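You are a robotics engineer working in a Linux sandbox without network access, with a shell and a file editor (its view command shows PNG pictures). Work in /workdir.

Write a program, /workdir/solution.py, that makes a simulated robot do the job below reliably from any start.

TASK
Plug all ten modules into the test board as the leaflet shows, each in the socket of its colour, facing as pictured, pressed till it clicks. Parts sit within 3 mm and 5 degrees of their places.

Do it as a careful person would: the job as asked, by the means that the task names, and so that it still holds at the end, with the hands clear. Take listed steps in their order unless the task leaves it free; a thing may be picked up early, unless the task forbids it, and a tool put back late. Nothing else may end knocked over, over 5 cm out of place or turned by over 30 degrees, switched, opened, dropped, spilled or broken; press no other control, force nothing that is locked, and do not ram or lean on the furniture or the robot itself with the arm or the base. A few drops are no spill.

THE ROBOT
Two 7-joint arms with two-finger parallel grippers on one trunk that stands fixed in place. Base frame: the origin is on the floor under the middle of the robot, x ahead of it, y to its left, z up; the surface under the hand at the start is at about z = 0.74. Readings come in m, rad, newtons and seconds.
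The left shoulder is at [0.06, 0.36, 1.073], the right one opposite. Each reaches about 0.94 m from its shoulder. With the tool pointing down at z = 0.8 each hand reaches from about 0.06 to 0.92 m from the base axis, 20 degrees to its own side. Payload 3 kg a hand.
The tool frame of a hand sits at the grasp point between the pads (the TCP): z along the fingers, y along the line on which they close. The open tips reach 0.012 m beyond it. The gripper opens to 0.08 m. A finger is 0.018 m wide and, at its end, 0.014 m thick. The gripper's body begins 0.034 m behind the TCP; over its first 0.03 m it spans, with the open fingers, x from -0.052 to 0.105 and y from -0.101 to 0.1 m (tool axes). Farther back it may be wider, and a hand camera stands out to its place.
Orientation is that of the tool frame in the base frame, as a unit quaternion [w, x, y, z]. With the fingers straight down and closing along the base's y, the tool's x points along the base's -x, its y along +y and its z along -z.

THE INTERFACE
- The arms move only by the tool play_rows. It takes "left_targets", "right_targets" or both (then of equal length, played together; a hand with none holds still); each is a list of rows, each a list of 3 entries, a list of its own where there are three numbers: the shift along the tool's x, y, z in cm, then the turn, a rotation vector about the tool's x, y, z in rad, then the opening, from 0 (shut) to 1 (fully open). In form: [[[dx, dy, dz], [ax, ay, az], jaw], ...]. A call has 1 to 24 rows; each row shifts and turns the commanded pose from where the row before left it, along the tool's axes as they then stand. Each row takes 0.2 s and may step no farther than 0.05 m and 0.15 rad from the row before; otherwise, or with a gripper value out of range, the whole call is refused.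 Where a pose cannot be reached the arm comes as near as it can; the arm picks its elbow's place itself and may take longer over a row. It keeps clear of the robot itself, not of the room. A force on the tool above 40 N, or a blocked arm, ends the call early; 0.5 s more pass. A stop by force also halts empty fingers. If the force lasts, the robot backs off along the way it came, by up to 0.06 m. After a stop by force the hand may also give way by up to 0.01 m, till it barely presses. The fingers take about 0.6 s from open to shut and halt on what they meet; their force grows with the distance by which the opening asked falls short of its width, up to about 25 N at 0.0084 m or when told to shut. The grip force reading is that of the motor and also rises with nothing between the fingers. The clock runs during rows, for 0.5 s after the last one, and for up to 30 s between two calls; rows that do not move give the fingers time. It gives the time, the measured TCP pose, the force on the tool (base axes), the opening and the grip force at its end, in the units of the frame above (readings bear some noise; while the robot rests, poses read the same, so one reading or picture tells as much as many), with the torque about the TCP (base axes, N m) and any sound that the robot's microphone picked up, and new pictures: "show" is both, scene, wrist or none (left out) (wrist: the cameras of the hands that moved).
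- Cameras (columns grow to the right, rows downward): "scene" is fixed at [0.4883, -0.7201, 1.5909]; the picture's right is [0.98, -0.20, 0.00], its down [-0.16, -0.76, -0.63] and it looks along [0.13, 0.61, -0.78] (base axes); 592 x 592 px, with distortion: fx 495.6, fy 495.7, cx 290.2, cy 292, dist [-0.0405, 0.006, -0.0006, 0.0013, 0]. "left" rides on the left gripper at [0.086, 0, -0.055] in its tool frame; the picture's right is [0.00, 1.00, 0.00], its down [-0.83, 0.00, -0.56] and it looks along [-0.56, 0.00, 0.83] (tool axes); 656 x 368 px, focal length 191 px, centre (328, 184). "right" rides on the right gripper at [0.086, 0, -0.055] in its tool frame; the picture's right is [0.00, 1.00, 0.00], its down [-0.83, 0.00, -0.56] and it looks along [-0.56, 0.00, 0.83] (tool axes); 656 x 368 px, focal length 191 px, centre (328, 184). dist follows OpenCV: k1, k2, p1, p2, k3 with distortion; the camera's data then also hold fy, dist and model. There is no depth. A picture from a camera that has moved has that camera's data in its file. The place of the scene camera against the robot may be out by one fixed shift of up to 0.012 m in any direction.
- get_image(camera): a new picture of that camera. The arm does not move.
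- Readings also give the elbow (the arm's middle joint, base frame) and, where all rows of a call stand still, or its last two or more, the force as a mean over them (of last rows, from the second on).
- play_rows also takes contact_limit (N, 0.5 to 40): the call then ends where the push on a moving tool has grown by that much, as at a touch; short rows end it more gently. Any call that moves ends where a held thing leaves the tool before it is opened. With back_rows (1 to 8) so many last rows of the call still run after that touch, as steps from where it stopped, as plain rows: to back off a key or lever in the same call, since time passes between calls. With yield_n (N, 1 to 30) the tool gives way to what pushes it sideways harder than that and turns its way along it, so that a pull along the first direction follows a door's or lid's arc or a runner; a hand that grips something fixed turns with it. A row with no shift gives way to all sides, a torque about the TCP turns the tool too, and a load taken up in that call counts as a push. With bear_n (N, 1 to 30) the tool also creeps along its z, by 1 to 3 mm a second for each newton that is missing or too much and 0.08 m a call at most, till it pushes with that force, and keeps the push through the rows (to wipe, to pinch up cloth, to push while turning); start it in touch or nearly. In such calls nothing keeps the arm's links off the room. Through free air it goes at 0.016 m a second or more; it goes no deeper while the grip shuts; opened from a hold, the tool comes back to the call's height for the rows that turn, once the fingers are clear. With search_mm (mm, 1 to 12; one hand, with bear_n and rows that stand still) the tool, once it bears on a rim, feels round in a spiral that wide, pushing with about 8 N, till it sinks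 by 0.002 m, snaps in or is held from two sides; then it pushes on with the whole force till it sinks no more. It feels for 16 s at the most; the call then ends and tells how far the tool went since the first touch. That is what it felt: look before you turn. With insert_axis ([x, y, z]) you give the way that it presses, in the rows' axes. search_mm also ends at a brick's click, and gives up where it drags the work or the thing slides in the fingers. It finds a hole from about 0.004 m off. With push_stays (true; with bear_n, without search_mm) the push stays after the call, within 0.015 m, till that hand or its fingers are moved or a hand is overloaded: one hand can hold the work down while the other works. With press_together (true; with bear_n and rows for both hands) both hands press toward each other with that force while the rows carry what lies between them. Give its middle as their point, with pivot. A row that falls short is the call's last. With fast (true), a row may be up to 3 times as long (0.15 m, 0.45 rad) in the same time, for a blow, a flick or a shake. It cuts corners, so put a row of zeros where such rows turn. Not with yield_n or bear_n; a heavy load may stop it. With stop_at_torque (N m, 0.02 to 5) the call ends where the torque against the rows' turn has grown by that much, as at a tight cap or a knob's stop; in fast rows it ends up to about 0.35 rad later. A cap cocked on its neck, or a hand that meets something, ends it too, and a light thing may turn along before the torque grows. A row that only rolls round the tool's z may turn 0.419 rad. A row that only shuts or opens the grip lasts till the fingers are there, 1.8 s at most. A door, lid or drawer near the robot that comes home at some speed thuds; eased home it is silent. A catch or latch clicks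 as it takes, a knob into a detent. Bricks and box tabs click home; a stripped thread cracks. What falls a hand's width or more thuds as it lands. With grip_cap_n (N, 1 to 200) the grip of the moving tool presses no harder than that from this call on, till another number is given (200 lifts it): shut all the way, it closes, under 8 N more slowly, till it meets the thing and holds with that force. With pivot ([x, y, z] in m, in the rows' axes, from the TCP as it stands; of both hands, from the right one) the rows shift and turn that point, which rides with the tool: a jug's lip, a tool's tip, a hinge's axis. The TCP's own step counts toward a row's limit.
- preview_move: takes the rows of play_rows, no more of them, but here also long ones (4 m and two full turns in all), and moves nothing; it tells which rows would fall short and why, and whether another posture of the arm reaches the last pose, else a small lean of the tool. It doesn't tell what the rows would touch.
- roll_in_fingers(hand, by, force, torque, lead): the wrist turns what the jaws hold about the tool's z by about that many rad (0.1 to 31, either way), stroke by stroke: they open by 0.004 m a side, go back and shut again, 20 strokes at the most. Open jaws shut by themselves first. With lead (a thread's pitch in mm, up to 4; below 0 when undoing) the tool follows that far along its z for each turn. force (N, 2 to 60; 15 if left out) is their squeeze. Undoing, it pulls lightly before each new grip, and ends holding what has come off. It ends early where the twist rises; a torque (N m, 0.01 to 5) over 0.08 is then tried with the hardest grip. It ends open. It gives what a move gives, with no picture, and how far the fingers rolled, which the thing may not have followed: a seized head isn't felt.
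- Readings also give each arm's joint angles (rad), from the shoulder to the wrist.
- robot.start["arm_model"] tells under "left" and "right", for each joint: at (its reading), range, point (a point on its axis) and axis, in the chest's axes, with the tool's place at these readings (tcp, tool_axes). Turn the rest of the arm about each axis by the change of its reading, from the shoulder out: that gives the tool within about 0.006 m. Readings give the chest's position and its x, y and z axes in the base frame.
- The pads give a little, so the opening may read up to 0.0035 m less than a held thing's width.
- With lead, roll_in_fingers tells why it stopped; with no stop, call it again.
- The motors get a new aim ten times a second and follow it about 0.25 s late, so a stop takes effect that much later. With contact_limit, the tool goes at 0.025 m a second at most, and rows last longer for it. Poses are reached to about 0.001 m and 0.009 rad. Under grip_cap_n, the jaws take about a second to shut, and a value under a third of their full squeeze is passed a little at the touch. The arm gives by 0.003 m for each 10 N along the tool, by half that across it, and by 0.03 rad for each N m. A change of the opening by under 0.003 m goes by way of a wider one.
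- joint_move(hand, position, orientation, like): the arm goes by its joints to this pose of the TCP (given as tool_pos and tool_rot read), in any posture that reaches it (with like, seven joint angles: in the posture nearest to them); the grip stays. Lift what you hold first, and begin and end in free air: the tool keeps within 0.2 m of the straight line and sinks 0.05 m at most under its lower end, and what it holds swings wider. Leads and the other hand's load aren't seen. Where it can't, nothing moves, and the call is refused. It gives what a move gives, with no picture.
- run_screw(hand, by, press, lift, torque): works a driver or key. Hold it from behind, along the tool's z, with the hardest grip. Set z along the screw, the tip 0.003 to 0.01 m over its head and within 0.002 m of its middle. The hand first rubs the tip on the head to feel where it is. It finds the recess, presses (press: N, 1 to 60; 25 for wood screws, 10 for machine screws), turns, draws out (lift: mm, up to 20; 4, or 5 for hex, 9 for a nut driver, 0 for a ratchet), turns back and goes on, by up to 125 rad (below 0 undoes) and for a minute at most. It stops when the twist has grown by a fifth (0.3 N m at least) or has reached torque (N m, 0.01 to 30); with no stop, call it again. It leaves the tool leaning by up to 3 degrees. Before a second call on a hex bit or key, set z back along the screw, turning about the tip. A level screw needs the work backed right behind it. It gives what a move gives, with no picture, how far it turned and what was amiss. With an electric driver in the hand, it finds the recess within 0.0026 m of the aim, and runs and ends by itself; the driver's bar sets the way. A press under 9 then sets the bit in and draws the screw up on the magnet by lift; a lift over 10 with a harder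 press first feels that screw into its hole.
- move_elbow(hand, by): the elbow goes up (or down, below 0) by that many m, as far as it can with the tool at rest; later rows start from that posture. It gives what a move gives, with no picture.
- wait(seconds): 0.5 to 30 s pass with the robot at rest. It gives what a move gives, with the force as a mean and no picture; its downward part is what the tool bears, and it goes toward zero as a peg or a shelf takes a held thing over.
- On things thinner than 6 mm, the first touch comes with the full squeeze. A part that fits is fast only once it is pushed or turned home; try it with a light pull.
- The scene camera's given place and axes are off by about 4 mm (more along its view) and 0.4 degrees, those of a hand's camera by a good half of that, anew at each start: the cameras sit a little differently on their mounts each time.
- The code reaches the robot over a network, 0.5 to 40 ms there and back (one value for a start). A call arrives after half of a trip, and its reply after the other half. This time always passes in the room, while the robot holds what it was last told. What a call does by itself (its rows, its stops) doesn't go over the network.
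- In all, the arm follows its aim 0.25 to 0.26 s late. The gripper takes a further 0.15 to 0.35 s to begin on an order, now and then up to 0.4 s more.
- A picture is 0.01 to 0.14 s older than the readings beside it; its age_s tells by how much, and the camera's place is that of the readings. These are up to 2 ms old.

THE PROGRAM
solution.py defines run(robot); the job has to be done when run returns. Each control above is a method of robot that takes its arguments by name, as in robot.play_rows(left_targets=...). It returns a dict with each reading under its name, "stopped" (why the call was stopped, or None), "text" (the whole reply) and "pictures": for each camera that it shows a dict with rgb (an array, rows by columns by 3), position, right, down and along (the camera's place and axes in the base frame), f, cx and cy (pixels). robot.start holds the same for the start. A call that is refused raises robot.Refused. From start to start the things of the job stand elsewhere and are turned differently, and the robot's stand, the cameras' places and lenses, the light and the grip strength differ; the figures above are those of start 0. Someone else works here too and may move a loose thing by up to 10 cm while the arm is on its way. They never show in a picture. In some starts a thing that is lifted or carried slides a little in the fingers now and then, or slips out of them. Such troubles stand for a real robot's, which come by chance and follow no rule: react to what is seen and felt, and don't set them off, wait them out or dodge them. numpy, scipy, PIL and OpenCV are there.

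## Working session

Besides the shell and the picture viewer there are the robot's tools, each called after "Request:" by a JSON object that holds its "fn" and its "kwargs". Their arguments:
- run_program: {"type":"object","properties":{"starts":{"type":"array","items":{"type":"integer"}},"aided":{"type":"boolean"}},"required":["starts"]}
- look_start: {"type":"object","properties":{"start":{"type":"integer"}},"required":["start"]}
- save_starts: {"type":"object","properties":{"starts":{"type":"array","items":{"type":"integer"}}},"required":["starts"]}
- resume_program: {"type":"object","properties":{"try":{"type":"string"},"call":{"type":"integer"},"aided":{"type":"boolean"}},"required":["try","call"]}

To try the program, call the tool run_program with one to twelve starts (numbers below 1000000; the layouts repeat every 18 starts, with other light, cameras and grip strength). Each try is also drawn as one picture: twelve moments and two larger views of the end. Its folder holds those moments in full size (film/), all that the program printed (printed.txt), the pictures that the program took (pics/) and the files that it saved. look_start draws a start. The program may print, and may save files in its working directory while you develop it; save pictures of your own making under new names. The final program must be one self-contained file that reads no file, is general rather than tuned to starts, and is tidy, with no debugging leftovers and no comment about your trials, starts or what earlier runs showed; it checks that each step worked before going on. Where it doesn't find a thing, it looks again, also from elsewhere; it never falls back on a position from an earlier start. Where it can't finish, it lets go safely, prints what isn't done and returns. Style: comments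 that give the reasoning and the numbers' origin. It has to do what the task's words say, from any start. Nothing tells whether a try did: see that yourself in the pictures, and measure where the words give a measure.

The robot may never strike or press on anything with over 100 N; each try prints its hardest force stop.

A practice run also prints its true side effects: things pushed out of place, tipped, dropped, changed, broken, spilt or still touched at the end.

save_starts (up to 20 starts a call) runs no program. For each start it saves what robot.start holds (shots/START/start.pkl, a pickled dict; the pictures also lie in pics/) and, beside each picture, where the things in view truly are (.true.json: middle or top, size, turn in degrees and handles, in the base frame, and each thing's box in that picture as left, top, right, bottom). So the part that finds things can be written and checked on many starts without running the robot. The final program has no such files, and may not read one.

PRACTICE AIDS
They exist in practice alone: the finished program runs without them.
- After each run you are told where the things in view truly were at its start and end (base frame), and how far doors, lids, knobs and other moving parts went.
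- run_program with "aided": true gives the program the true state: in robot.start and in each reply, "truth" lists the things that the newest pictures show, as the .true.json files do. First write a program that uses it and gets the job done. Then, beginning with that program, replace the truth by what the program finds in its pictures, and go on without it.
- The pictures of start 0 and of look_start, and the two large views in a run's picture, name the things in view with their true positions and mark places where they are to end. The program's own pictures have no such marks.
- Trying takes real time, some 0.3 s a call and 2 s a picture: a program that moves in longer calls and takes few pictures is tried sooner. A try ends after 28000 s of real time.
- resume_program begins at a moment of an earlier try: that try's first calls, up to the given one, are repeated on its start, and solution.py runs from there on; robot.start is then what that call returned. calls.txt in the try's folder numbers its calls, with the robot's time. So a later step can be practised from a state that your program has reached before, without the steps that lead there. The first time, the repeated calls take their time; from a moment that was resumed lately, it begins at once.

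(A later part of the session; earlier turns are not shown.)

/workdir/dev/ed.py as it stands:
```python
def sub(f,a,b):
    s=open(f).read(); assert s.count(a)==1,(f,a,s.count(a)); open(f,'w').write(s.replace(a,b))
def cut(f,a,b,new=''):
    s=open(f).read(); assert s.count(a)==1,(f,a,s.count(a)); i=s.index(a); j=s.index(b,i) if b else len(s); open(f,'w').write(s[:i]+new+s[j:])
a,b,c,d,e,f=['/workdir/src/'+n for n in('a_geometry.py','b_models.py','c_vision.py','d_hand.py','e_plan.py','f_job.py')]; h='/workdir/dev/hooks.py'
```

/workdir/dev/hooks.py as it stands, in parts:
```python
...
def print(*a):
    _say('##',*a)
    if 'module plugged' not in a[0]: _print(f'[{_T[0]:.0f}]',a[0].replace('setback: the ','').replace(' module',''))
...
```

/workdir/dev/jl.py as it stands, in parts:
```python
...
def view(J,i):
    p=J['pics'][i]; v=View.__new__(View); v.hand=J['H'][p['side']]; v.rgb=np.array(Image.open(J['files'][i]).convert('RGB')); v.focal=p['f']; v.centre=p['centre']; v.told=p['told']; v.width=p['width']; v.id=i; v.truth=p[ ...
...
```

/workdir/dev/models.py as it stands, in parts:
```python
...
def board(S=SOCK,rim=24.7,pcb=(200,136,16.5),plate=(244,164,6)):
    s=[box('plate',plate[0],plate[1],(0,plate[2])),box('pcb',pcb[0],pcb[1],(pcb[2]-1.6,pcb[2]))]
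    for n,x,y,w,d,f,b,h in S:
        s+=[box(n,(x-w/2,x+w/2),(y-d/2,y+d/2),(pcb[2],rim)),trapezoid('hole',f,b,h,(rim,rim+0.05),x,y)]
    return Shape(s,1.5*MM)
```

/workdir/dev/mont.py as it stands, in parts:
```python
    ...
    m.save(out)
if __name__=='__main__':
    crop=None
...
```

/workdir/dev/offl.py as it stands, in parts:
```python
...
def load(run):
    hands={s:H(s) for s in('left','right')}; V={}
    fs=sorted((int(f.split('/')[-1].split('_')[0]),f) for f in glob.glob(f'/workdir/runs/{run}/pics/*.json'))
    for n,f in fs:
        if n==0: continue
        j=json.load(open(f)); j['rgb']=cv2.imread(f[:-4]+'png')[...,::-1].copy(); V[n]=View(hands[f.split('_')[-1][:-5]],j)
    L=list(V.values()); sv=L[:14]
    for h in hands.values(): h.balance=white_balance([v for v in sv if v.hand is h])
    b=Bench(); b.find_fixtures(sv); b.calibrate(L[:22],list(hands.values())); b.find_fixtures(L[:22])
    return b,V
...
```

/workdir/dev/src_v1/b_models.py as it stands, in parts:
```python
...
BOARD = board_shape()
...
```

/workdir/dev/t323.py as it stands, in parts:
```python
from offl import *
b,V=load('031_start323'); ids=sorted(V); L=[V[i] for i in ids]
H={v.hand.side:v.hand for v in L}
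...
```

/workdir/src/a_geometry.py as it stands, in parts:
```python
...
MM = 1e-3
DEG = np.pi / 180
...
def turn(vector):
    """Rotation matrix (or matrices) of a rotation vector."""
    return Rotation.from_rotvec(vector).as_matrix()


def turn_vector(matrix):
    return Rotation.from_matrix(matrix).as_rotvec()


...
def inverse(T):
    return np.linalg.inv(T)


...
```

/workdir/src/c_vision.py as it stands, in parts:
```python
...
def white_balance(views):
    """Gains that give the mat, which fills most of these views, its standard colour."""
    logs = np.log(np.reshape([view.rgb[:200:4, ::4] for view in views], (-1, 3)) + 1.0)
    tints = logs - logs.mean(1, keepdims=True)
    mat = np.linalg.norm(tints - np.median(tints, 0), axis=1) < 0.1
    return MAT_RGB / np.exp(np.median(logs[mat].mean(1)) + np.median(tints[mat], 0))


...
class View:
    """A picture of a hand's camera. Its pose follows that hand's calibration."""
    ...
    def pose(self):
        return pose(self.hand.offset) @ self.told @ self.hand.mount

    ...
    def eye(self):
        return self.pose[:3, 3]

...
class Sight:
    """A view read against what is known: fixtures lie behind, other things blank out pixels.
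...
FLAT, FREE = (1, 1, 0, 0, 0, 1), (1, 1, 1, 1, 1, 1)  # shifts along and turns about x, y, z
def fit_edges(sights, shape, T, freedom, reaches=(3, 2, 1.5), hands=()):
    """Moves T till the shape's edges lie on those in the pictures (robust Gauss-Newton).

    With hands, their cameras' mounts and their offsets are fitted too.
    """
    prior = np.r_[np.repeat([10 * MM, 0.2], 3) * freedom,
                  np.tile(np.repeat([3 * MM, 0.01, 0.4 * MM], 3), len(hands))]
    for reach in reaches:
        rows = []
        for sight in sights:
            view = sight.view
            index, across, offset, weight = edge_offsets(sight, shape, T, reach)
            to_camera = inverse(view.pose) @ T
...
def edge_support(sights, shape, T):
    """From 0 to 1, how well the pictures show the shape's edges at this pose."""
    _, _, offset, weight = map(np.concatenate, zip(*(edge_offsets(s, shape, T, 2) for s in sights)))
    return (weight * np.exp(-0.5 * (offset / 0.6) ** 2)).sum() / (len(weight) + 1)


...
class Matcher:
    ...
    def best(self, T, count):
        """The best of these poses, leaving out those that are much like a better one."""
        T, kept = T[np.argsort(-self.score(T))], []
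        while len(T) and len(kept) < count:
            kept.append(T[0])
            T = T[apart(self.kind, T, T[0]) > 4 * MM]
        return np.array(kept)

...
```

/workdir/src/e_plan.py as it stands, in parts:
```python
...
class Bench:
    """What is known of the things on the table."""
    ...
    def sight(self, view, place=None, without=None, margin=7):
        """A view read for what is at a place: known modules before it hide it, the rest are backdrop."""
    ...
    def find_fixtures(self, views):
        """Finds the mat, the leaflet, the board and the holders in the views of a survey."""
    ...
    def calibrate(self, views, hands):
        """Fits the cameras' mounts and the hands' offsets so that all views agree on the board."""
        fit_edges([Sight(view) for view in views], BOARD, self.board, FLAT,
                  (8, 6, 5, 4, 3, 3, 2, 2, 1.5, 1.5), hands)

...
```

View /workdir/v.png

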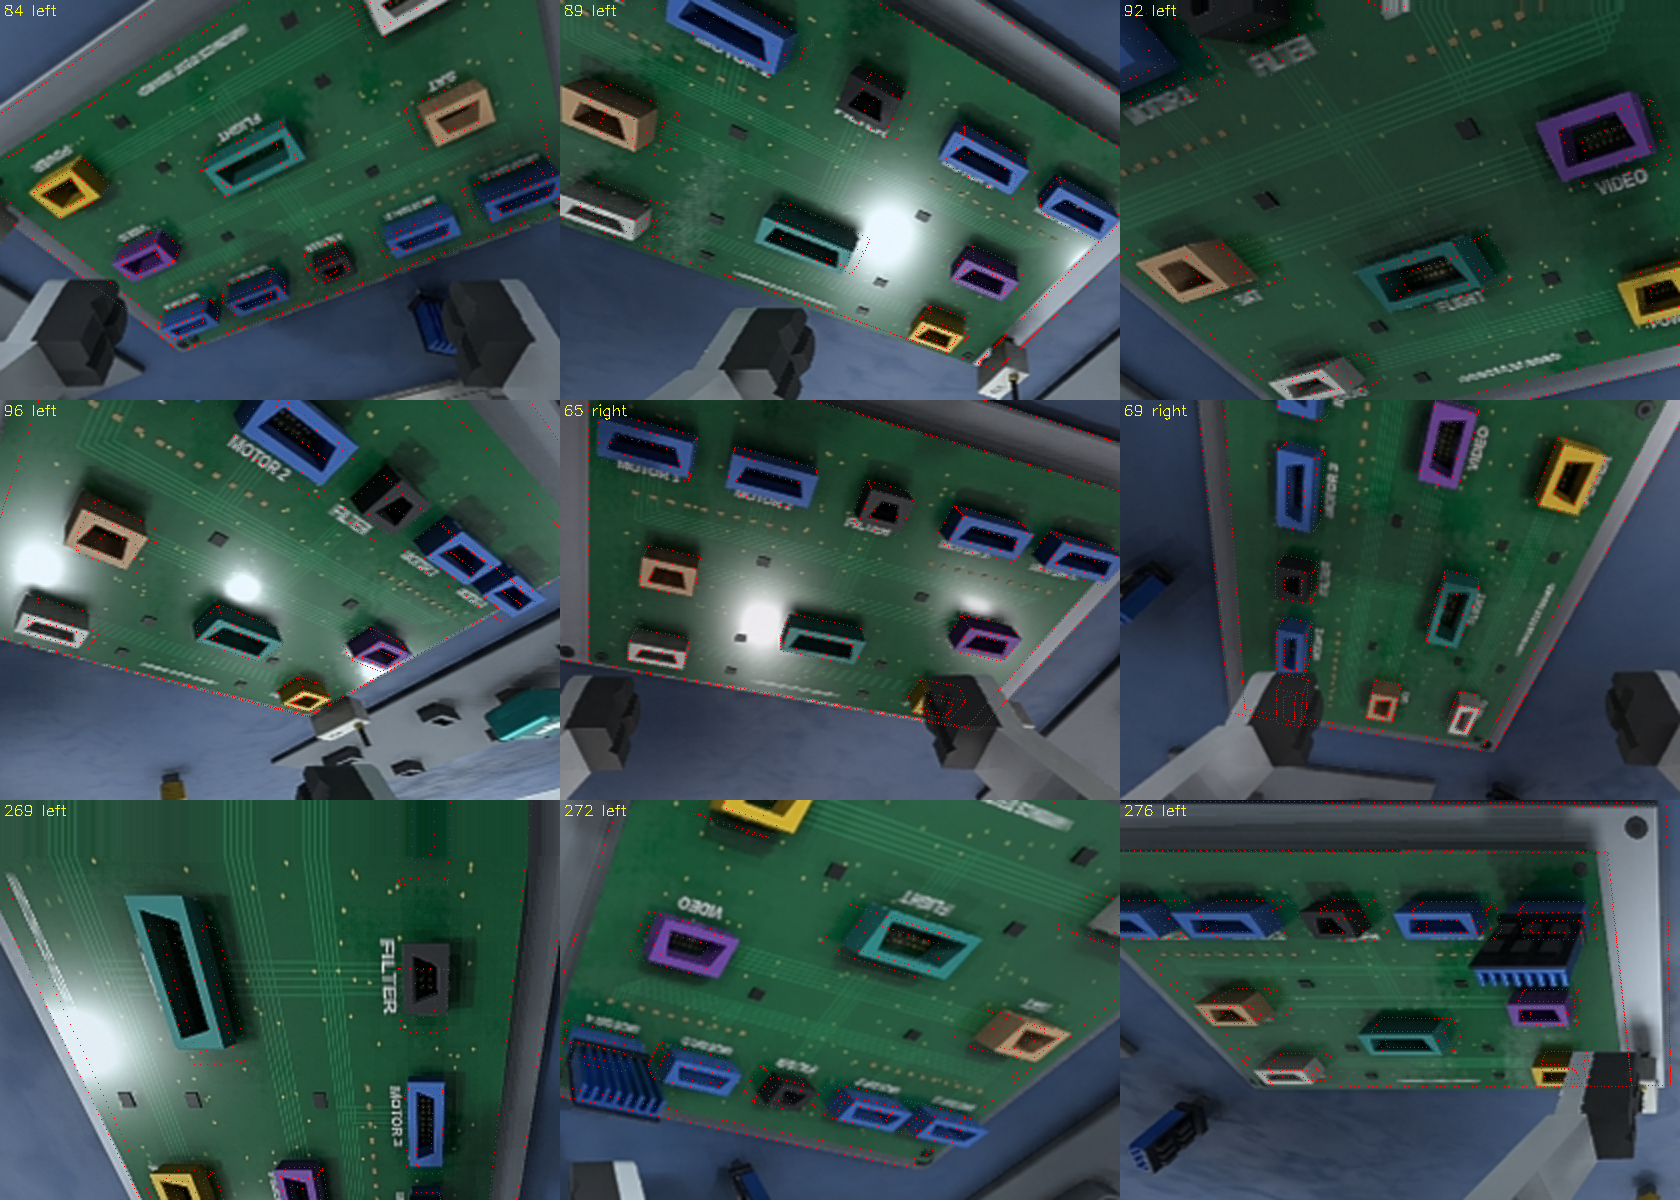

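```bash
cd /workdir && cat > dev/t323b.py <<'E'
from offl import *
import time
b,V=load('031_start323'); ids=sorted(V); L=[V[i] for i in ids][:22]
H={v.hand.side:v.hand for v in L}; hands=list(H.values())
def show(tag):
    print(tag,b.board[:3,3].round(4),[( (h.mount[:3,3]/MM).round(1).tolist(),np.degrees(turn_vector(h.mount[:3,:3])).round(2).tolist(),(h.offset/MM).round(1).tolist(),
      round(float(edge_support([Sight(v) for v in L[14:] if v.hand is h],BOARD,b.board)),2)) for h in hands],flush=True)
show('first')
for k in range(5):
    t=time.process_time(); b.calibrate(L,hands); b.find_fixtures(L); show(f'again {time.process_time()-t:.1f}')
E
cd dev && python t323b.py; ls ../runs | awk -F_ '{print $1}' | uniq -c | tail -20; du -sh ../runs; df -h /workdir | tail -1
```

```text
first [0.6601 0.0584 0.74  ] [([1.1, 5.4, 3.3], [0.49, -0.06, -0.06], [-0.5, 1.2, -0.8], 0.31), ([-1.6, 1.3, -2.4], [0.27, 0.1, 0.21], [0.5, -1.2, 0.4], 0.64)]
again 11.3 [0.6599 0.0599 0.74  ] [([0.9, 2.9, 8.8], [-0.05, -0.01, -0.09], [-0.4, -0.4, 0.1], 0.64), ([-1.6, 1.3, -2.4], [0.27, 0.1, 0.21], [0.4, 0.4, 0.4], 0.64)]
again 11.3 [0.6599 0.0599 0.74  ] [([0.9, 2.9, 8.8], [-0.05, -0.01, -0.09], [-0.4, -0.4, 0.1], 0.64), ([-1.6, 1.3, -2.4], [0.27, 0.1, 0.21], [0.4, 0.4, 0.4], 0.64)]
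again 11.4 [0.6599 0.0599 0.74  ] [([0.9, 2.9, 8.8], [-0.05, -0.01, -0.09], [-0.4, -0.4, 0.1], 0.64), ([-1.6, 1.3, -2.4], [0.27, 0.1, 0.21], [0.4, 0.4, 0.4], 0.64)]
again 11.8 [0.6599 0.0599 0.74  ] [([0.9, 2.9, 8.8], [-0.05, -0.01, -0.09], [-0.4, -0.4, 0.1], 0.64), ([-1.6, 1.3, -2.4], [0.27, 0.1, 0.21], [0.4, 0.4, 0.4], 0.64)]
again 11.6 [0.6599 0.0599 0.74  ] [([0.9, 2.9, 8.8], [-0.05, -0.01, -0.09], [-0.4, -0.4, 0.1], 0.64), ([-1.6, 1.3, -2.4], [0.27, 0.1, 0.21], [0.4, 0.4, 0.4], 0.64)]
     11 012
      2 013
      8 014
      1 015
      1 016
      1 017
      8 018
      8 019
      6 020
      5 021
      6 022
      6 023
      5 024
      5 025
      6 026
      5 027
      2 028
      4 029
      4 030
      6 031
3.7G	../runs
/dev/vda        252G  5.3G   76G   7% /
```

```bash
cd /workdir/dev && python - <<'E'
import pickle,glob,numpy as np
from scipy.spatial.transform import Rotation as R
seen={}
for f in sorted(glob.glob('../runs/*/job.pkl')):
    try: st=pickle.load(open(f,'rb'))['state']
    except Exception as e: continue
    for s,(m,o,bal) in st['hands'].items(): seen[f.split('start')[1].split('/')[0],s]=np.r_[m[:3,3]*1e3,np.degrees(R.from_matrix(m[:3,:3]).as_rotvec()),o*1e3]
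A=np.array(list(seen.values())); print(len(A)); print('sd',A.std(0).round(2)); print('max',abs(A).max(0).round(2)); print(np.sort(abs(A[:,2]))[-8:].round(1))
E
cat > t_cal.py <<'E'
from offl import *
import time
def load0(run):
    hands={s:H(s) for s in('left','right')}; L=[]
    fs=sorted((int(f.split('/')[-1].split('_')[0]),f) for f in glob.glob(f'/workdir/runs/{run}/pics/*.json'))
    for n,f in [x for x in fs if x[0]][:22]:
        j=json.load(open(f)); j['rgb']=cv2.imread(f[:-4]+'png')[...,::-1].copy(); L.append(View(hands[f.split('_')[-1][:-5]],j))
    for h in hands.values(): h.balance=white_balance([v for v in L[:14] if v.hand is h])
    return L,list(hands.values())
if __name__=='__main__':
  rng=np.random.default_rng(int(sys.argv[1]))
  for run in sys.argv[2:]:
    L,hands=load0(run); b=Bench(); b.find_fixtures(L[:14]); S=[Sight(v) for v in L]
    sup=lambda:[round(float(edge_support([s for s in S[14:] if s.view.hand is h],BOARD,b.board)),2) for h in hands]
    def rounds(ref=None):
        out=[]
        for k in range(6):
            m0=[h.mount for h in hands]
            b.board=fit_edges(S,BOARD,b.board,FLAT,(8, 6, 5, 4, 3, 3, 2, 2, 1.5, 1.5),hands)
            ch=max(np.linalg.norm((h.mount-m)[:3,3]) for h,m in zip(hands,m0))/MM
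            out.append(f'{ch:.1f}{sup()}')
            if ch<0.1: break
        return ' '.join(out)
    print(run,'plain',rounds(),[(h.mount[:3,3]/MM).round(1).tolist() for h in hands],flush=True)
    true={h:h.mount for h in hands}; told=[v.told for v in L]
    for rep in range(2):
        E={h:pose(np.r_[rng.normal(size=2)*2.5,rng.choice([-1,1])*rng.uniform(8,14)]*MM,turn(rng.normal(size=3)*0.35*DEG)) for h in hands}
        for v,t in zip(L,told): v.told=t@true[v.hand]@inverse(E[v.hand])
        for h in hands: h.mount,h.offset=np.eye(4),np.zeros(3)
        b=Bench(); b.find_fixtures(L[:14]); r=rounds()
        print('   err',[(E[h][:3,3]/MM).round(0).tolist() for h in hands],r,'left over',[round(np.linalg.norm((h.mount-E[h])[:3,3])/MM,1) for h in hands],flush=True)
E
(timeout 560 python t_cal.py 1 031_start318 031_start319 031_start320 031_start321 031_start322 > /tmp/c1.txt 2>&1 & timeout 560 python t_cal.py 2 031_start323 026_start312 026_start313 026_start314 026_start315 > /tmp/c2.txt 2>&1; wait); cat /tmp/c1.txt /tmp/c2.txt
```

```text
112
sd [1.31 1.41 2.61 0.15 0.14 0.15 0.47 0.47 0.71]
max [3.51 5.83 8.61 0.45 0.37 0.39 0.82 0.85 6.44]
[4.2 4.4 4.5 5.9 6.1 7.  8.2 8.6]
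031_start318 plain 3.6[0.63, 0.63] 0.0[0.63, 0.63] [[0.8, 1.2, -1.5], [1.8, -0.3, -3.1]]
   err [[1.0, 2.0, -14.0], [1.0, 1.0, -8.0]] 5.3[0.25, 0.59] 11.5[0.63, 0.63] 0.0[0.63, 0.63] left over [np.float64(0.0), np.float64(0.0)]
   err [[-0.0, -1.0, -9.0], [0.0, -1.0, -11.0]] 6.1[0.59, 0.32] 7.9[0.63, 0.63] 0.0[0.63, 0.63] left over [np.float64(0.0), np.float64(0.0)]
031_start319 plain 3.9[0.51, 0.58] 0.0[0.51, 0.58] [[-0.7, -0.6, -2.6], [0.5, -0.8, -3.8]]
   err [[-0.0, -1.0, 14.0], [-1.0, 5.0, -14.0]] 8.1[0.21, 0.19] 10.0[0.51, 0.58] 0.1[0.51, 0.58] 0.0[0.51, 0.58] left over [np.float64(0.0), np.float64(0.0)]
   err [[0.0, 0.0, 12.0], [0.0, 0.0, 9.0]] 8.9[0.25, 0.58] 11.3[0.51, 0.58] 0.0[0.51, 0.58] left over [np.float64(0.0), np.float64(0.0)]
031_start320 plain 3.1[0.5, 0.59] 0.0[0.5, 0.59] [[-0.4, 0.5, -1.7], [-2.8, 1.3, 0.2]]
   err [[-2.0, 2.0, -8.0], [-3.0, -1.0, -8.0]] 8.9[0.5, 0.5] 7.4[0.5, 0.59] 0.0[0.5, 0.59] left over [np.float64(0.0), np.float64(0.0)]
   err [[0.0, -1.0, 13.0], [-1.0, -2.0, 12.0]] 10.5[0.27, 0.33] 6.3[0.5, 0.59] 0.0[0.5, 0.59] left over [np.float64(0.0), np.float64(0.0)]
031_start321 plain 3.1[0.56, 0.6] 0.0[0.56, 0.6] [[-0.2, 0.4, -3.1], [-1.8, 0.8, 1.5]]
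   err [[-4.0, -0.0, -9.0], [2.0, 2.0, 9.0]] 8.7[0.28, 0.56] 7.0[0.56, 0.6] 0.0[0.56, 0.6] left over [np.float64(0.0), np.float64(0.0)]
   err [[2.0, 1.0, 10.0], [0.0, -4.0, -12.0]] 8.0[0.4, 0.26] 7.8[0.56, 0.6] 0.1[0.56, 0.6] 0.0[0.56, 0.6] left over [np.float64(0.0), np.float64(0.0)]
031_start322 plain 3.4[0.49, 0.57] 0.0[0.49, 0.57] [[3.0, 1.2, -1.2], [0.6, 0.7, 0.1]]
   err [[2.0, 3.0, 9.0], [-2.0, 0.0, 13.0]] 4.8[0.16, 0.22] 10.4[0.18, 0.57] 3.6[0.21, 0.57] 9.9[0.38, 0.57] 12.4[0.49, 0.57] 0.0[0.49, 0.57] left over [np.float64(0.0), np.float64(0.0)]
   err [[-2.0, 1.0, 12.0], [2.0, 6.0, -9.0]] 4.9[0.14, 0.31] 12.7[0.17, 0.57] 1.3[0.17, 0.57] 0.2[0.17, 0.57] 0.1[0.17, 0.57] 0.2[0.17, 0.57] left over [np.float64(18.4), np.float64(0.0)]
031_start323 plain 6.4[0.31, 0.64] 6.0[0.64, 0.64] 0.0[0.64, 0.64] [[0.9, 2.9, 8.8], [-1.6, 1.2, -2.4]]
   err [[0.0, -1.0, -9.0], [2.0, 1.0, 12.0]] 10.4[0.4, 0.34] 3.5[0.64, 0.64] 0.0[0.64, 0.64] left over [np.float64(0.0), np.float64(0.0)]
   err [[-2.0, 1.0, -14.0], [2.0, 0.0, 13.0]] 8.6[0.24, 0.37] 17.0[0.64, 0.64] 0.0[0.64, 0.64] left over [np.float64(0.0), np.float64(0.0)]
026_start312 plain 2.7[0.66, 0.61] 0.0[0.66, 0.61] [[0.1, -1.8, 0.4], [0.6, -2.2, -1.4]]
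   err [[5.0, -4.0, 9.0], [2.0, 1.0, -10.0]] 10.7[0.31, 0.61] 9.7[0.66, 0.61] 0.0[0.66, 0.61] left over [np.float64(0.0), np.float64(0.0)]
   err [[-1.0, 1.0, -13.0], [-1.0, 3.0, 9.0]] 18.4[0.28, 0.53] 13.3[0.66, 0.53] 0.0[0.66, 0.53] left over [np.float64(0.0), np.float64(21.9)]
026_start313 plain 5.5[0.55, 0.63] 0.0[0.55, 0.63] [[0.3, -1.9, 5.2], [2.1, -0.3, 1.3]]
   err [[0.0, 3.0, -14.0], [-2.0, 2.0, -9.0]] 9.4[0.2, 0.63] 6.7[0.21, 0.63] 5.3[0.46, 0.63] 7.5[0.49, 0.63] 0.0[0.49, 0.63] left over [np.float64(13.0), np.float64(0.0)]
   err [[-3.0, -4.0, 12.0], [-2.0, 1.0, -11.0]] 12.3[0.35, 0.63] 3.0[0.55, 0.63] 0.0[0.55, 0.63] left over [np.float64(0.0), np.float64(0.0)]
026_start314 plain 3.1[0.62, 0.61] 0.0[0.62, 0.61] [[-1.5, -0.9, -1.5], [-0.8, 3.0, -0.3]]
   err [[1.0, 1.0, 14.0], [-0.0, -2.0, -9.0]] 6.6[0.22, 0.27] 7.9[0.37, 0.32] 19.6[0.62, 0.53] 5.0[0.62, 0.54] 0.0[0.62, 0.54] left over [np.float64(0.0), np.float64(19.3)]
   err [[4.0, -2.0, 10.0], [-2.0, -2.0, -10.0]] 7.6[0.59, 0.55] 6.4[0.62, 0.61] 0.0[0.62, 0.61] left over [np.float64(0.0), np.float64(0.0)]
026_start315 plain 3.3[0.52, 0.64] 0.0[0.52, 0.64] [[0.6, 1.4, 2.9], [-1.2, -1.0, -1.1]]
   err [[2.0, 2.0, 11.0], [2.0, -2.0, -13.0]] 12.2[0.26, 0.27] 9.3[0.26, 0.59] 8.9[0.29, 0.64] 5.4[0.52, 0.64] 0.0[0.52, 0.64] left over [np.float64(0.0), np.float64(0.0)]
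   err [[-2.0, 4.0, 10.0], [2.0, 2.0, -11.0]] 8.1[0.26, 0.25] 10.0[0.52, 0.6] 3.6[0.52, 0.64] 0.0[0.52, 0.64] left over [np.float64(0.0), np.float64(0.0)]
```

```bash
cd /workdir/dev && grep -n "hand.offset + offset" ../src/*.py; grep -n -A6 "def calibrate" ../src/e_plan.py; python - <<'E'
import pickle,glob,numpy as np
for f in sorted(glob.glob('../runs/*/job.pkl')):
    try: st=pickle.load(open(f,'rb'))['state']
    except Exception as e: continue
    for s,(m,o,bal) in st['hands'].items():
        if abs(o).max()>1.0e-3 or abs(m[:3,3]).max()>5.5e-3: print(f[8:20],s,(m[:3,3]*1e3).round(1),(o*1e3).round(1))
E
```

```text
../src/c_vision.py:243:            hand.mount, hand.offset = hand.mount @ pose(shift, turn(twist)), hand.offset + offset
199:    def calibrate(self, views, hands):
200-        """Fits the cameras' mounts and the hands' offsets so that all views agree on the board."""
201-        fit_edges([Sight(view) for view in views], BOARD, self.board, FLAT,
202-                  (8, 6, 5, 4, 3, 3, 2, 2, 1.5, 1.5), hands)
203-
204-    def map_out(self, sights, mat):
205-        """Maps the heights of all but the modules, and the region where modules can lie.
014_start192 left [-0.4  0.8 -5.9] [-0.3 -0.5  0.6]
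018_start200 right [-0.1 -0.6  7. ] [ 0.5 -0.4  0.1]
018_start202 left [-1.  -0.6 -2.3] [-0.7  0.1  1.2]
018_start202 right [0.6 0.5 1. ] [ 0.7 -0.1  1.1]
019_start211 left [ 1.  -0.9  1.5] [-0.4  0.7  1.1]
019_start212 left [-0.8  0.5  6.1] [-0.4 -0.2  0.1]
019_start213 right [0.4 0.7 1.5] [-0.8  0.3  1. ]
019_start215 right [ 2.2  0.7 -0.6] [0.5 0.1 1.6]
019_start222 left [-1.4 -0.8  8.2] [ 0.4 -0.8  1.2]
020_start234 left [-2.4  2.7 -0.4] [ 0.5 -0.7 -1.2]
020_start247 right [1.3 1.9 1.1] [-0.6  0.4  1.2]
022_start274 right [ 0.6 -0.2 -0.2] [-0.2  0.5  1.2]
025_start297 left [-1.3 -0.1  8.6] [ 0.5 -0.4 -0.1]
025_start301 right [ 0.2 -0.6  2.1] [-0.6 -0.1  1.4]
027_start316 right [-1.1 -0.3 -0.4] [0.5 0.7 1. ]
029_start197 left [ 0.8 -4.6 -1. ] [ 0.2 -0.5  4.4]
029_start202 left [-1.1 -0.5 -2.3] [-0.7  0.   1.3]
029_start218 right [1.  0.8 2.3] [-0.4 -0.7  1.2]
030_start197 left [ 0.6 -5.8  0.6] [ 0.2 -0.6  6.4]
030_start202 right [0.6 0.5 0.9] [ 0.7 -0.   1.1]
030_start218 right [1.1 0.6 2.3] [-0.4 -0.7  1.2]
```

```bash
cd /workdir/dev && python - <<'E'
from ed import *
sub(c,"""            hand.mount, hand.offset = hand.mount @ pose(shift, turn(twist)), hand.offset + offset
""","""            hand.mount = hand.mount @ pose(shift, turn(twist))
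            hand.offset = np.clip(hand.offset + offset, -1.5 * MM, 1.5 * MM)
""")
sub(c,"""    With hands, their cameras' mounts and their offsets are fitted too.
""","""    With hands, their cameras' mounts and their offsets are fitted too. The readings are true to
    about 1 mm; left unbounded, an offset could stand in for a camera that sits too high or low.
""")
cut(e,"    def calibrate(self, views, hands):","    def map_out",'''    def calibrate(self, views, hands):
        """Fits the cameras' mounts and the hands' offsets so that all views agree on the board.

        A camera may sit 10 mm off along its view, which is more than one fit can bridge. So each
        is first fitted by itself from three depths, and keeps what suits its views best.
        """
        sights, reaches = [Sight(view) for view in views], (8, 6, 5, 4, 3, 3, 2, 2, 1.5, 1.5)
        for hand in hands:
            own, fits = [sight for sight in sights if sight.view.hand is hand], []
            for depth in (-8, 0, 8):
                hand.mount, hand.offset = pose(depth * MM * Z), np.zeros(3)
                board = fit_edges(own, BOARD, self.board, FLAT, reaches, [hand])
                fits.append((edge_support(own, BOARD, board), hand.mount))
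            hand.mount, hand.offset = max(fits, key=lambda fit: fit[0])[1], np.zeros(3)
        fit_edges(sights, BOARD, self.board, FLAT, reaches, hands)

''')
E
cat > t_cal2.py <<'E'
from t_cal import *
rng=np.random.default_rng(int(sys.argv[1]))
for run in sys.argv[2:]:
    L,hands=load0(run); S=[Sight(v) for v in L]
    def go():
        for h in hands: h.mount,h.offset=np.eye(4),np.zeros(3)
        b=Bench(); b.find_fixtures(L[:14]); t=time.process_time(); b.calibrate(L,hands); t=time.process_time()-t; b.find_fixtures(L)
        return [round(float(edge_support([s for s in S[14:] if s.view.hand is h],BOARD,b.board)),2) for h in hands],[round(float(edge_support(S[:14],*f)),2) for f in b.fixtures],b.board[:2,3].round(4).tolist(),round(t)
    print(run,'plain',go(),[((h.mount[:3,3]/MM).round(1).tolist(),(h.offset/MM).round(1).tolist()) for h in hands],flush=True)
    true={h:h.mount for h in hands}; told=[v.told for v in L]
    for rep in range(3):
        E={h:pose(np.r_[rng.normal(size=2)*2.5,rng.choice([-1,1])*rng.uniform(4,14)]*MM,turn(rng.normal(size=3)*0.35*DEG)) for h in hands}
        for v,t in zip(L,told): v.told=t@true[v.hand]@inverse(E[v.hand])
        r=go(); print('   err',[(E[h][:3,3]/MM).round(0).tolist() for h in hands],r,'left over',[round(float(np.linalg.norm((h.mount-E[h])[:3,3])/MM),1) for h in hands],flush=True)
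E
(timeout 570 python t_cal2.py 1 030_start197 031_start319 031_start320 031_start322 026_start316 > /tmp/c1.txt 2>&1 & timeout 570 python t_cal2.py 2 031_start323 026_start312 026_start313 026_start314 026_start315 > /tmp/c2.txt 2>&1; wait); cat /tmp/c1.txt /tmp/c2.txt
```

```text
030_start197 plain ([0.64, 0.63], [0.61, 0.56, 0.57], [0.6599, 0.0597], 21) [([0.6, -2.3, -4.7], [0.2, -0.6, 0.1]), ([0.9, -1.4, 2.2], [-0.2, 0.6, -0.2])]
   err [[1.0, 2.0, -13.0], [1.0, 1.0, -4.0]] ([0.64, 0.63], [0.61, 0.56, 0.57], [0.6599, 0.0597], 19) left over [0.0, 0.0]
   err [[-0.0, -1.0, -5.0], [0.0, -1.0, -9.0]] ([0.64, 0.63], [0.61, 0.56, 0.57], [0.6599, 0.0597], 19) left over [0.0, 0.0]
   err [[-0.0, -1.0, 14.0], [-1.0, 5.0, -13.0]] ([0.64, 0.63], [0.61, 0.56, 0.57], [0.6599, 0.0597], 18) left over [0.0, 0.0]
031_start319 plain ([0.51, 0.58], [0.52, 0.54, 0.5], [0.7109, -0.0899], 19) [([-0.7, -0.6, -2.6], [-0.1, 0.6, 0.1]), ([0.5, -0.8, -3.8], [0.1, -0.6, 1.0])]
   err [[0.0, 0.0, 10.0], [0.0, 0.0, 5.0]] ([0.51, 0.58], [0.52, 0.54, 0.5], [0.7109, -0.0899], 20) left over [0.0, 0.0]
   err [[-2.0, 2.0, -5.0], [-3.0, -1.0, -4.0]] ([0.51, 0.58], [0.52, 0.54, 0.5], [0.7109, -0.0899], 23) left over [0.0, 0.0]
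   err [[0.0, -1.0, 12.0], [-1.0, -2.0, 10.0]] ([0.51, 0.58], [0.52, 0.54, 0.5], [0.7109, -0.0899], 20) left over [0.0, 0.0]
031_start320 plain ([0.5, 0.59], [0.56, 0.54, 0.5], [0.7102, 0.0104], 21) [([-0.4, 0.5, -1.7], [-0.6, -0.1, -0.4]), ([-2.8, 1.3, 0.2], [0.6, 0.1, 0.4])]
   err [[-4.0, -0.0, -6.0], [2.0, 2.0, 6.0]] ([0.5, 0.59], [0.56, 0.53, 0.5], [0.7102, 0.0104], 22) left over [0.0, 0.0]
   err [[2.0, 1.0, 7.0], [0.0, -4.0, -11.0]] ([0.5, 0.58], [0.56, 0.54, 0.5], [0.7102, 0.0104], 19) left over [0.0, 0.0]
   err [[2.0, 3.0, 6.0], [-2.0, 0.0, 12.0]] ([0.5, 0.59], [0.56, 0.54, 0.5], [0.7102, 0.0104], 17) left over [0.0, 0.0]
031_start322 plain ([0.49, 0.57], [0.51, 0.48, 0.47], [0.6601, 0.0094], 22) [([3.0, 1.2, -1.2], [0.2, -0.4, 0.5]), ([0.6, 0.7, 0.1], [-0.2, 0.4, 0.6])]
   err [[-2.0, 1.0, 10.0], [2.0, 6.0, -5.0]] ([0.49, 0.57], [0.51, 0.48, 0.47], [0.6601, 0.0094], 20) left over [0.0, 0.0]
   err [[-1.0, -1.0, -12.0], [-1.0, -2.0, 9.0]] ([0.49, 0.57], [0.51, 0.48, 0.47], [0.6601, 0.0094], 20) left over [0.0, 0.0]
   err [[-0.0, -0.0, -7.0], [-3.0, 2.0, 7.0]] ([0.49, 0.57], [0.51, 0.48, 0.47], [0.6601, 0.0094], 18) left over [0.0, 0.0]
031_start323 plain ([0.64, 0.64], [0.63, 0.59, 0.6], [0.6599, 0.0599], 21) [([0.9, 2.9, 8.8], [-0.4, -0.4, 0.1]), ([-1.6, 1.2, -2.4], [0.4, 0.4, 0.4])]
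   err [[0.0, -1.0, -5.0], [2.0, 1.0, 11.0]] ([0.64, 0.64], [0.63, 0.59, 0.6], [0.6599, 0.0599], 20) left over [0.0, 0.0]
   err [[-2.0, 1.0, -14.0], [2.0, 0.0, 13.0]] ([0.64, 0.64], [0.63, 0.59, 0.6], [0.6599, 0.0599], 19) left over [0.0, 0.0]
   err [[5.0, -4.0, 5.0], [2.0, 1.0, -8.0]] ([0.64, 0.64], [0.63, 0.59, 0.59], [0.6599, 0.0599], 19) left over [0.0, 0.0]
026_start312 plain ([0.66, 0.61], [0.61, 0.58, 0.58], [0.6594, 0.0598], 20) [([0.1, -1.8, 0.4], [-0.4, -0.6, 0.8]), ([0.6, -2.2, -1.4], [0.4, 0.6, 0.5])]
   err [[-1.0, 1.0, -12.0], [-1.0, 3.0, 5.0]] ([0.66, 0.61], [0.61, 0.58, 0.58], [0.6594, 0.0598], 20) left over [0.0, 0.0]
   err [[0.0, 3.0, -14.0], [-2.0, 2.0, -6.0]] ([0.66, 0.61], [0.61, 0.58, 0.58], [0.6594, 0.0598], 20) left over [0.0, 0.0]
   err [[-3.0, -4.0, 10.0], [-2.0, 1.0, -9.0]] ([0.66, 0.61], [0.61, 0.58, 0.58], [0.6594, 0.0598], 20) left over [0.0, 0.0]
026_start313 plain ([0.55, 0.63], [0.61, 0.57, 0.59], [0.6611, -0.0899], 22) [([0.3, -1.9, 5.2], [0.1, 0.7, 1.5]), ([2.1, -0.3, 1.3], [-0.1, -0.7, 0.7])]
   err [[1.0, 1.0, 13.0], [-0.0, -2.0, -5.0]] ([0.54, 0.43], [0.55, 0.52, 0.55], [0.6606, -0.0899], 20) left over [0.0, 1.3]
   err [[4.0, -2.0, 8.0], [-2.0, -2.0, -7.0]] ([0.55, 0.63], [0.61, 0.57, 0.59], [0.6611, -0.0899], 19) left over [0.0, 0.0]
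   err [[2.0, 2.0, 10.0], [2.0, -2.0, -13.0]] ([0.15, 0.29], [0.3, 0.3, 0.3], [0.6633, -0.089], 18) left over [10.1, 2.8]
026_start314 plain ([0.62, 0.61], [0.6, 0.55, 0.54], [0.6604, 0.06], 22) [([-1.5, -0.9, -1.5], [-0.5, 0.3, 1.3]), ([-0.8, 3.0, -0.3], [0.5, -0.3, 0.2])]
   err [[-2.0, 4.0, 7.0], [2.0, 2.0, -9.0]] ([0.62, 0.61], [0.6, 0.55, 0.54], [0.6604, 0.06], 19) left over [0.0, 0.0]
   err [[-1.0, -0.0, 11.0], [5.0, -0.0, 13.0]] ([0.62, 0.61], [0.6, 0.55, 0.54], [0.6604, 0.06], 21) left over [0.0, 0.0]
   err [[-1.0, 1.0, 14.0], [3.0, -3.0, -5.0]] ([0.62, 0.61], [0.6, 0.55, 0.54], [0.6604, 0.06], 18) left over [0.0, 0.0]
```

```bash
cd /workdir/dev && python - <<'E'
from ed import *
sub(e,"""        fit_edges(sights, BOARD, self.board, FLAT, reaches, hands)
""","""        self.board = fit_edges(sights, BOARD, self.board, FLAT, 3 * reaches, hands)
""")
E
(timeout 575 python t_cal2.py 3 026_start313 026_start315 031_start318 026_start317 > /tmp/c1.txt 2>&1 & 
cat > t_cal3.py <<'E'
from t_cal import *
L,hands=load0('026_start313'); S=[Sight(v) for v in L]
def go():
    for h in hands: h.mount,h.offset=np.eye(4),np.zeros(3)
    b=Bench(); b.find_fixtures(L[:14]); b0=(b.board[:2,3].round(4).tolist(),np.degrees(turn_vector(b.board[:3,:3])[2]).round(1)); b.calibrate(L,hands); b.find_fixtures(L)
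    return b0,[round(float(edge_support([s for s in S[14:] if s.view.hand is h],BOARD,b.board)),2) for h in hands],b.board[:2,3].round(4).tolist()
print(go()); true={h:h.mount for h in hands}; told=[v.told for v in L]
rng=np.random.default_rng(2)
Es=[[pose(np.r_[rng.normal(size=2)*2.5,rng.choice([-1,1])*rng.uniform(4,14)]*MM,turn(rng.normal(size=3)*0.35*DEG)) for h in hands] for _ in range(9)][6:]
Es+=[[pose(np.array(e)*MM) for e in ee] for ee in ([(2,2,10),(2,-2,-13)],[(-2,-2,-10),(2,2,10)],[(0,0,9),(0,0,-9)],[(3,3,9),(3,3,9)])]
for E_ in Es:
    E=dict(zip(hands,E_))
    for v,t in zip(L,told): v.told=t@true[v.hand]@inverse(E[v.hand])
    r=go(); print('   err',[(E[h][:3,3]/MM).round(0).tolist() for h in hands],r,'left over',[round(float(np.linalg.norm((h.mount-E[h])[:3,3])/MM),1) for h in hands],flush=True)
E
timeout 575 python t_cal3.py > /tmp/c2.txt 2>&1; wait); cat /tmp/c1.txt /tmp/c2.txt
```

```text
026_start313 plain ([0.55, 0.63], [0.61, 0.57, 0.59], [0.6611, -0.0899], 31) [([0.3, -1.9, 5.2], [0.1, 0.7, 1.5]), ([2.1, -0.3, 1.3], [-0.1, -0.7, 0.7])]
   err [[5.0, -6.0, -10.0], [-1.0, -2.0, 5.0]] ([0.55, 0.63], [0.61, 0.57, 0.59], [0.6611, -0.0899], 25) left over [0.0, 0.0]
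   err [[-2.0, -3.0, 7.0], [0.0, 4.0, 7.0]] ([0.55, 0.63], [0.61, 0.57, 0.59], [0.6611, -0.0899], 30) left over [0.0, 0.0]
   err [[5.0, -1.0, -11.0], [1.0, 0.0, -7.0]] ([0.55, 0.63], [0.61, 0.57, 0.59], [0.6611, -0.0899], 31) left over [0.0, 0.0]
026_start315 plain ([0.52, 0.64], [0.56, 0.53, 0.55], [0.7103, 0.0607], 32) [([0.6, 1.4, 2.9], [-0.4, 0.2, -0.2]), ([-1.2, -1.0, -1.1], [0.4, -0.2, 1.3])]
   err [[-4.0, 1.0, -12.0], [4.0, 2.0, 8.0]] ([0.52, 0.64], [0.56, 0.53, 0.55], [0.7103, 0.0607], 36) left over [0.0, 0.0]
   err [[1.0, 1.0, -10.0], [1.0, -4.0, -12.0]] ([0.52, 0.64], [0.56, 0.53, 0.55], [0.7103, 0.0607], 31) left over [0.0, 0.0]
   err [[-2.0, 2.0, 10.0], [1.0, -2.0, 8.0]] ([0.52, 0.64], [0.56, 0.53, 0.55], [0.7103, 0.0607], 34) left over [0.0, 0.0]
031_start318 plain ([0.63, 0.63], [0.63, 0.58, 0.53], [0.6598, -0.0402], 23) [([0.8, 1.2, -1.5], [-0.3, -0.4, 0.9]), ([1.8, -0.3, -3.1], [0.3, 0.4, 0.6])]
   err [[4.0, -0.0, -9.0], [3.0, 1.0, -11.0]] ([0.63, 0.63], [0.63, 0.58, 0.53], [0.6598, -0.0402], 22) left over [0.0, 0.0]
   err [[-4.0, -1.0, 9.0], [-0.0, 3.0, 9.0]] ([0.63, 0.63], [0.63, 0.58, 0.53], [0.6598, -0.0402], 24) left over [0.0, 0.0]
   err [[-1.0, 2.0, -8.0], [6.0, 4.0, 9.0]] ([0.63, 0.63], [0.63, 0.58, 0.53], [0.6598, -0.0402], 23) left over [0.0, 0.0]
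026_start317 plain ([0.68, 0.57], [0.63, 0.59, 0.58], [0.6597, 0.1091], 22) [([1.7, 1.2, -1.5], [-0.0, -0.8, 0.8]), ([2.9, 0.7, -0.7], [0.0, 0.8, -0.7])]
   err [[1.0, -6.0, -12.0], [0.0, 2.0, 7.0]] ([0.68, 0.57], [0.63, 0.59, 0.58], [0.6597, 0.1091], 23) left over [0.0, 0.0]
   err [[4.0, 2.0, 8.0], [2.0, -1.0, -8.0]] ([0.68, 0.57], [0.63, 0.59, 0.58], [0.6597, 0.1091], 23) left over [0.0, 0.0]
   err [[1.0, 6.0, 7.0], [2.0, 0.0, -8.0]] ([0.34, 0.56], [0.55, 0.51, 0.47], [0.6603, 0.1088], 21) left over [3.6, 0.0]
(([0.6608, -0.0896], np.float64(-89.8)), [0.55, 0.63], [0.6611, -0.0899])
   err [[1.0, 1.0, 13.0], [-0.0, -2.0, -5.0]] (([0.6574, -0.0919], np.float64(-91.3)), [0.55, 0.63], [0.6611, -0.0899]) left over [0.0, 0.0]
   err [[4.0, -2.0, 8.0], [-2.0, -2.0, -7.0]] (([0.6602, -0.0926], np.float64(-88.5)), [0.55, 0.63], [0.6611, -0.0899]) left over [0.0, 0.0]
   err [[2.0, 2.0, 10.0], [2.0, -2.0, -13.0]] (([0.649, -0.092], np.float64(-96.4)), [0.14, 0.25], [0.6638, -0.0886]) left over [14.5, 4.4]
   err [[2.0, 2.0, 10.0], [2.0, -2.0, -13.0]] (([0.6578, -0.0935], np.float64(-87.9)), [0.55, 0.63], [0.6611, -0.0899]) left over [0.0, 0.0]
   err [[-2.0, -2.0, -10.0], [2.0, 2.0, 10.0]] (([0.6611, -0.0836], np.float64(-88.9)), [0.55, 0.63], [0.6611, -0.0899]) left over [0.0, 0.0]
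   err [[0.0, 0.0, 9.0], [0.0, 0.0, -9.0]] (([0.6609, -0.0942], np.float64(-88.4)), [0.55, 0.63], [0.6611, -0.0899]) left over [0.0, 0.0]
   err [[3.0, 3.0, 9.0], [3.0, 3.0, 9.0]] (([0.6569, -0.0882], np.float64(-91.8)), [0.55, 0.63], [0.6611, -0.0899]) left over [0.0, 0.0]
```

```bash
cd /workdir; grep -n "3 \* reaches" src/e_plan.py; cat > dev/t_sup.py <<'E'
from t_cal import *
import pickle
seen=set()
for f in sorted(glob.glob('../runs/*/job.pkl'))[::-1]:
    run=f.split('/')[2]; st=run.split('start')[1]
    if st in seen or int(run[:3])<18: continue
    seen.add(st)
    try: S_=pickle.load(open(f,'rb'))['state']; L,hands=load0(run)
    except Exception as ex: continue
    if not S_['fix']: continue
    for h in hands: h.mount,h.offset,_=S_['hands'][h.side]
    print(run,*[round(float(edge_support([Sight(v) for v in L[14:] if v.hand is h],BOARD,S_['fix'][0])),2) for h in hands],flush=True)
E
cd dev && timeout 500 python t_sup.py > /tmp/s.txt; wc -l /tmp/s.txt; awk '{print $2,$1; print $3,$1}' /tmp/s.txt | sort -n | head -8; awk '{print $2; print $3}' /tmp/s.txt | sort -n | tail -1
```

```text
213:        self.board = fit_edges(sights, BOARD, self.board, FLAT, 3 * reaches, hands)
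42 /tmp/s.txt
0.46 021_start254
0.47 025_start300
0.47 025_start300
0.48 021_start258
0.48 022_start276
0.49 019_start213
0.49 021_start260
0.5 019_start222
0.68
numpy/_core/fromnumeric.py:3860: RuntimeWarning: Mean of empty slice.
  return _methods._mean(a, axis=axis, dtype=dtype,
numpy/_core/_methods.py:136: RuntimeWarning: invalid value encountered in divide
  ret = um.true_divide(
numpy/_core/_methods.py:144: RuntimeWarning: invalid value encountered in scalar divide
  ret = ret.dtype.type(ret / rcount)
Traceback (most recent call last):
  File "/workdir/dev/t_sup.py", line 12, in <module>
    print(run,*[round(float(edge_support([Sight(v) for v in L[14:] if v.hand is h],BOARD,S_['fix'][0])),2) for h in hands],flush=True)
                            ~~~~~~~~~~~~^^^^^^^^^^^^^^^^^^^^^^^^^^^^^^^^^^^^^^^^^^^^^^^^^^^^^^^^^^^^^^
  File "<string>", line 516, in edge_support
ValueError: not enough values to unpack (expected 4, got 0)
```

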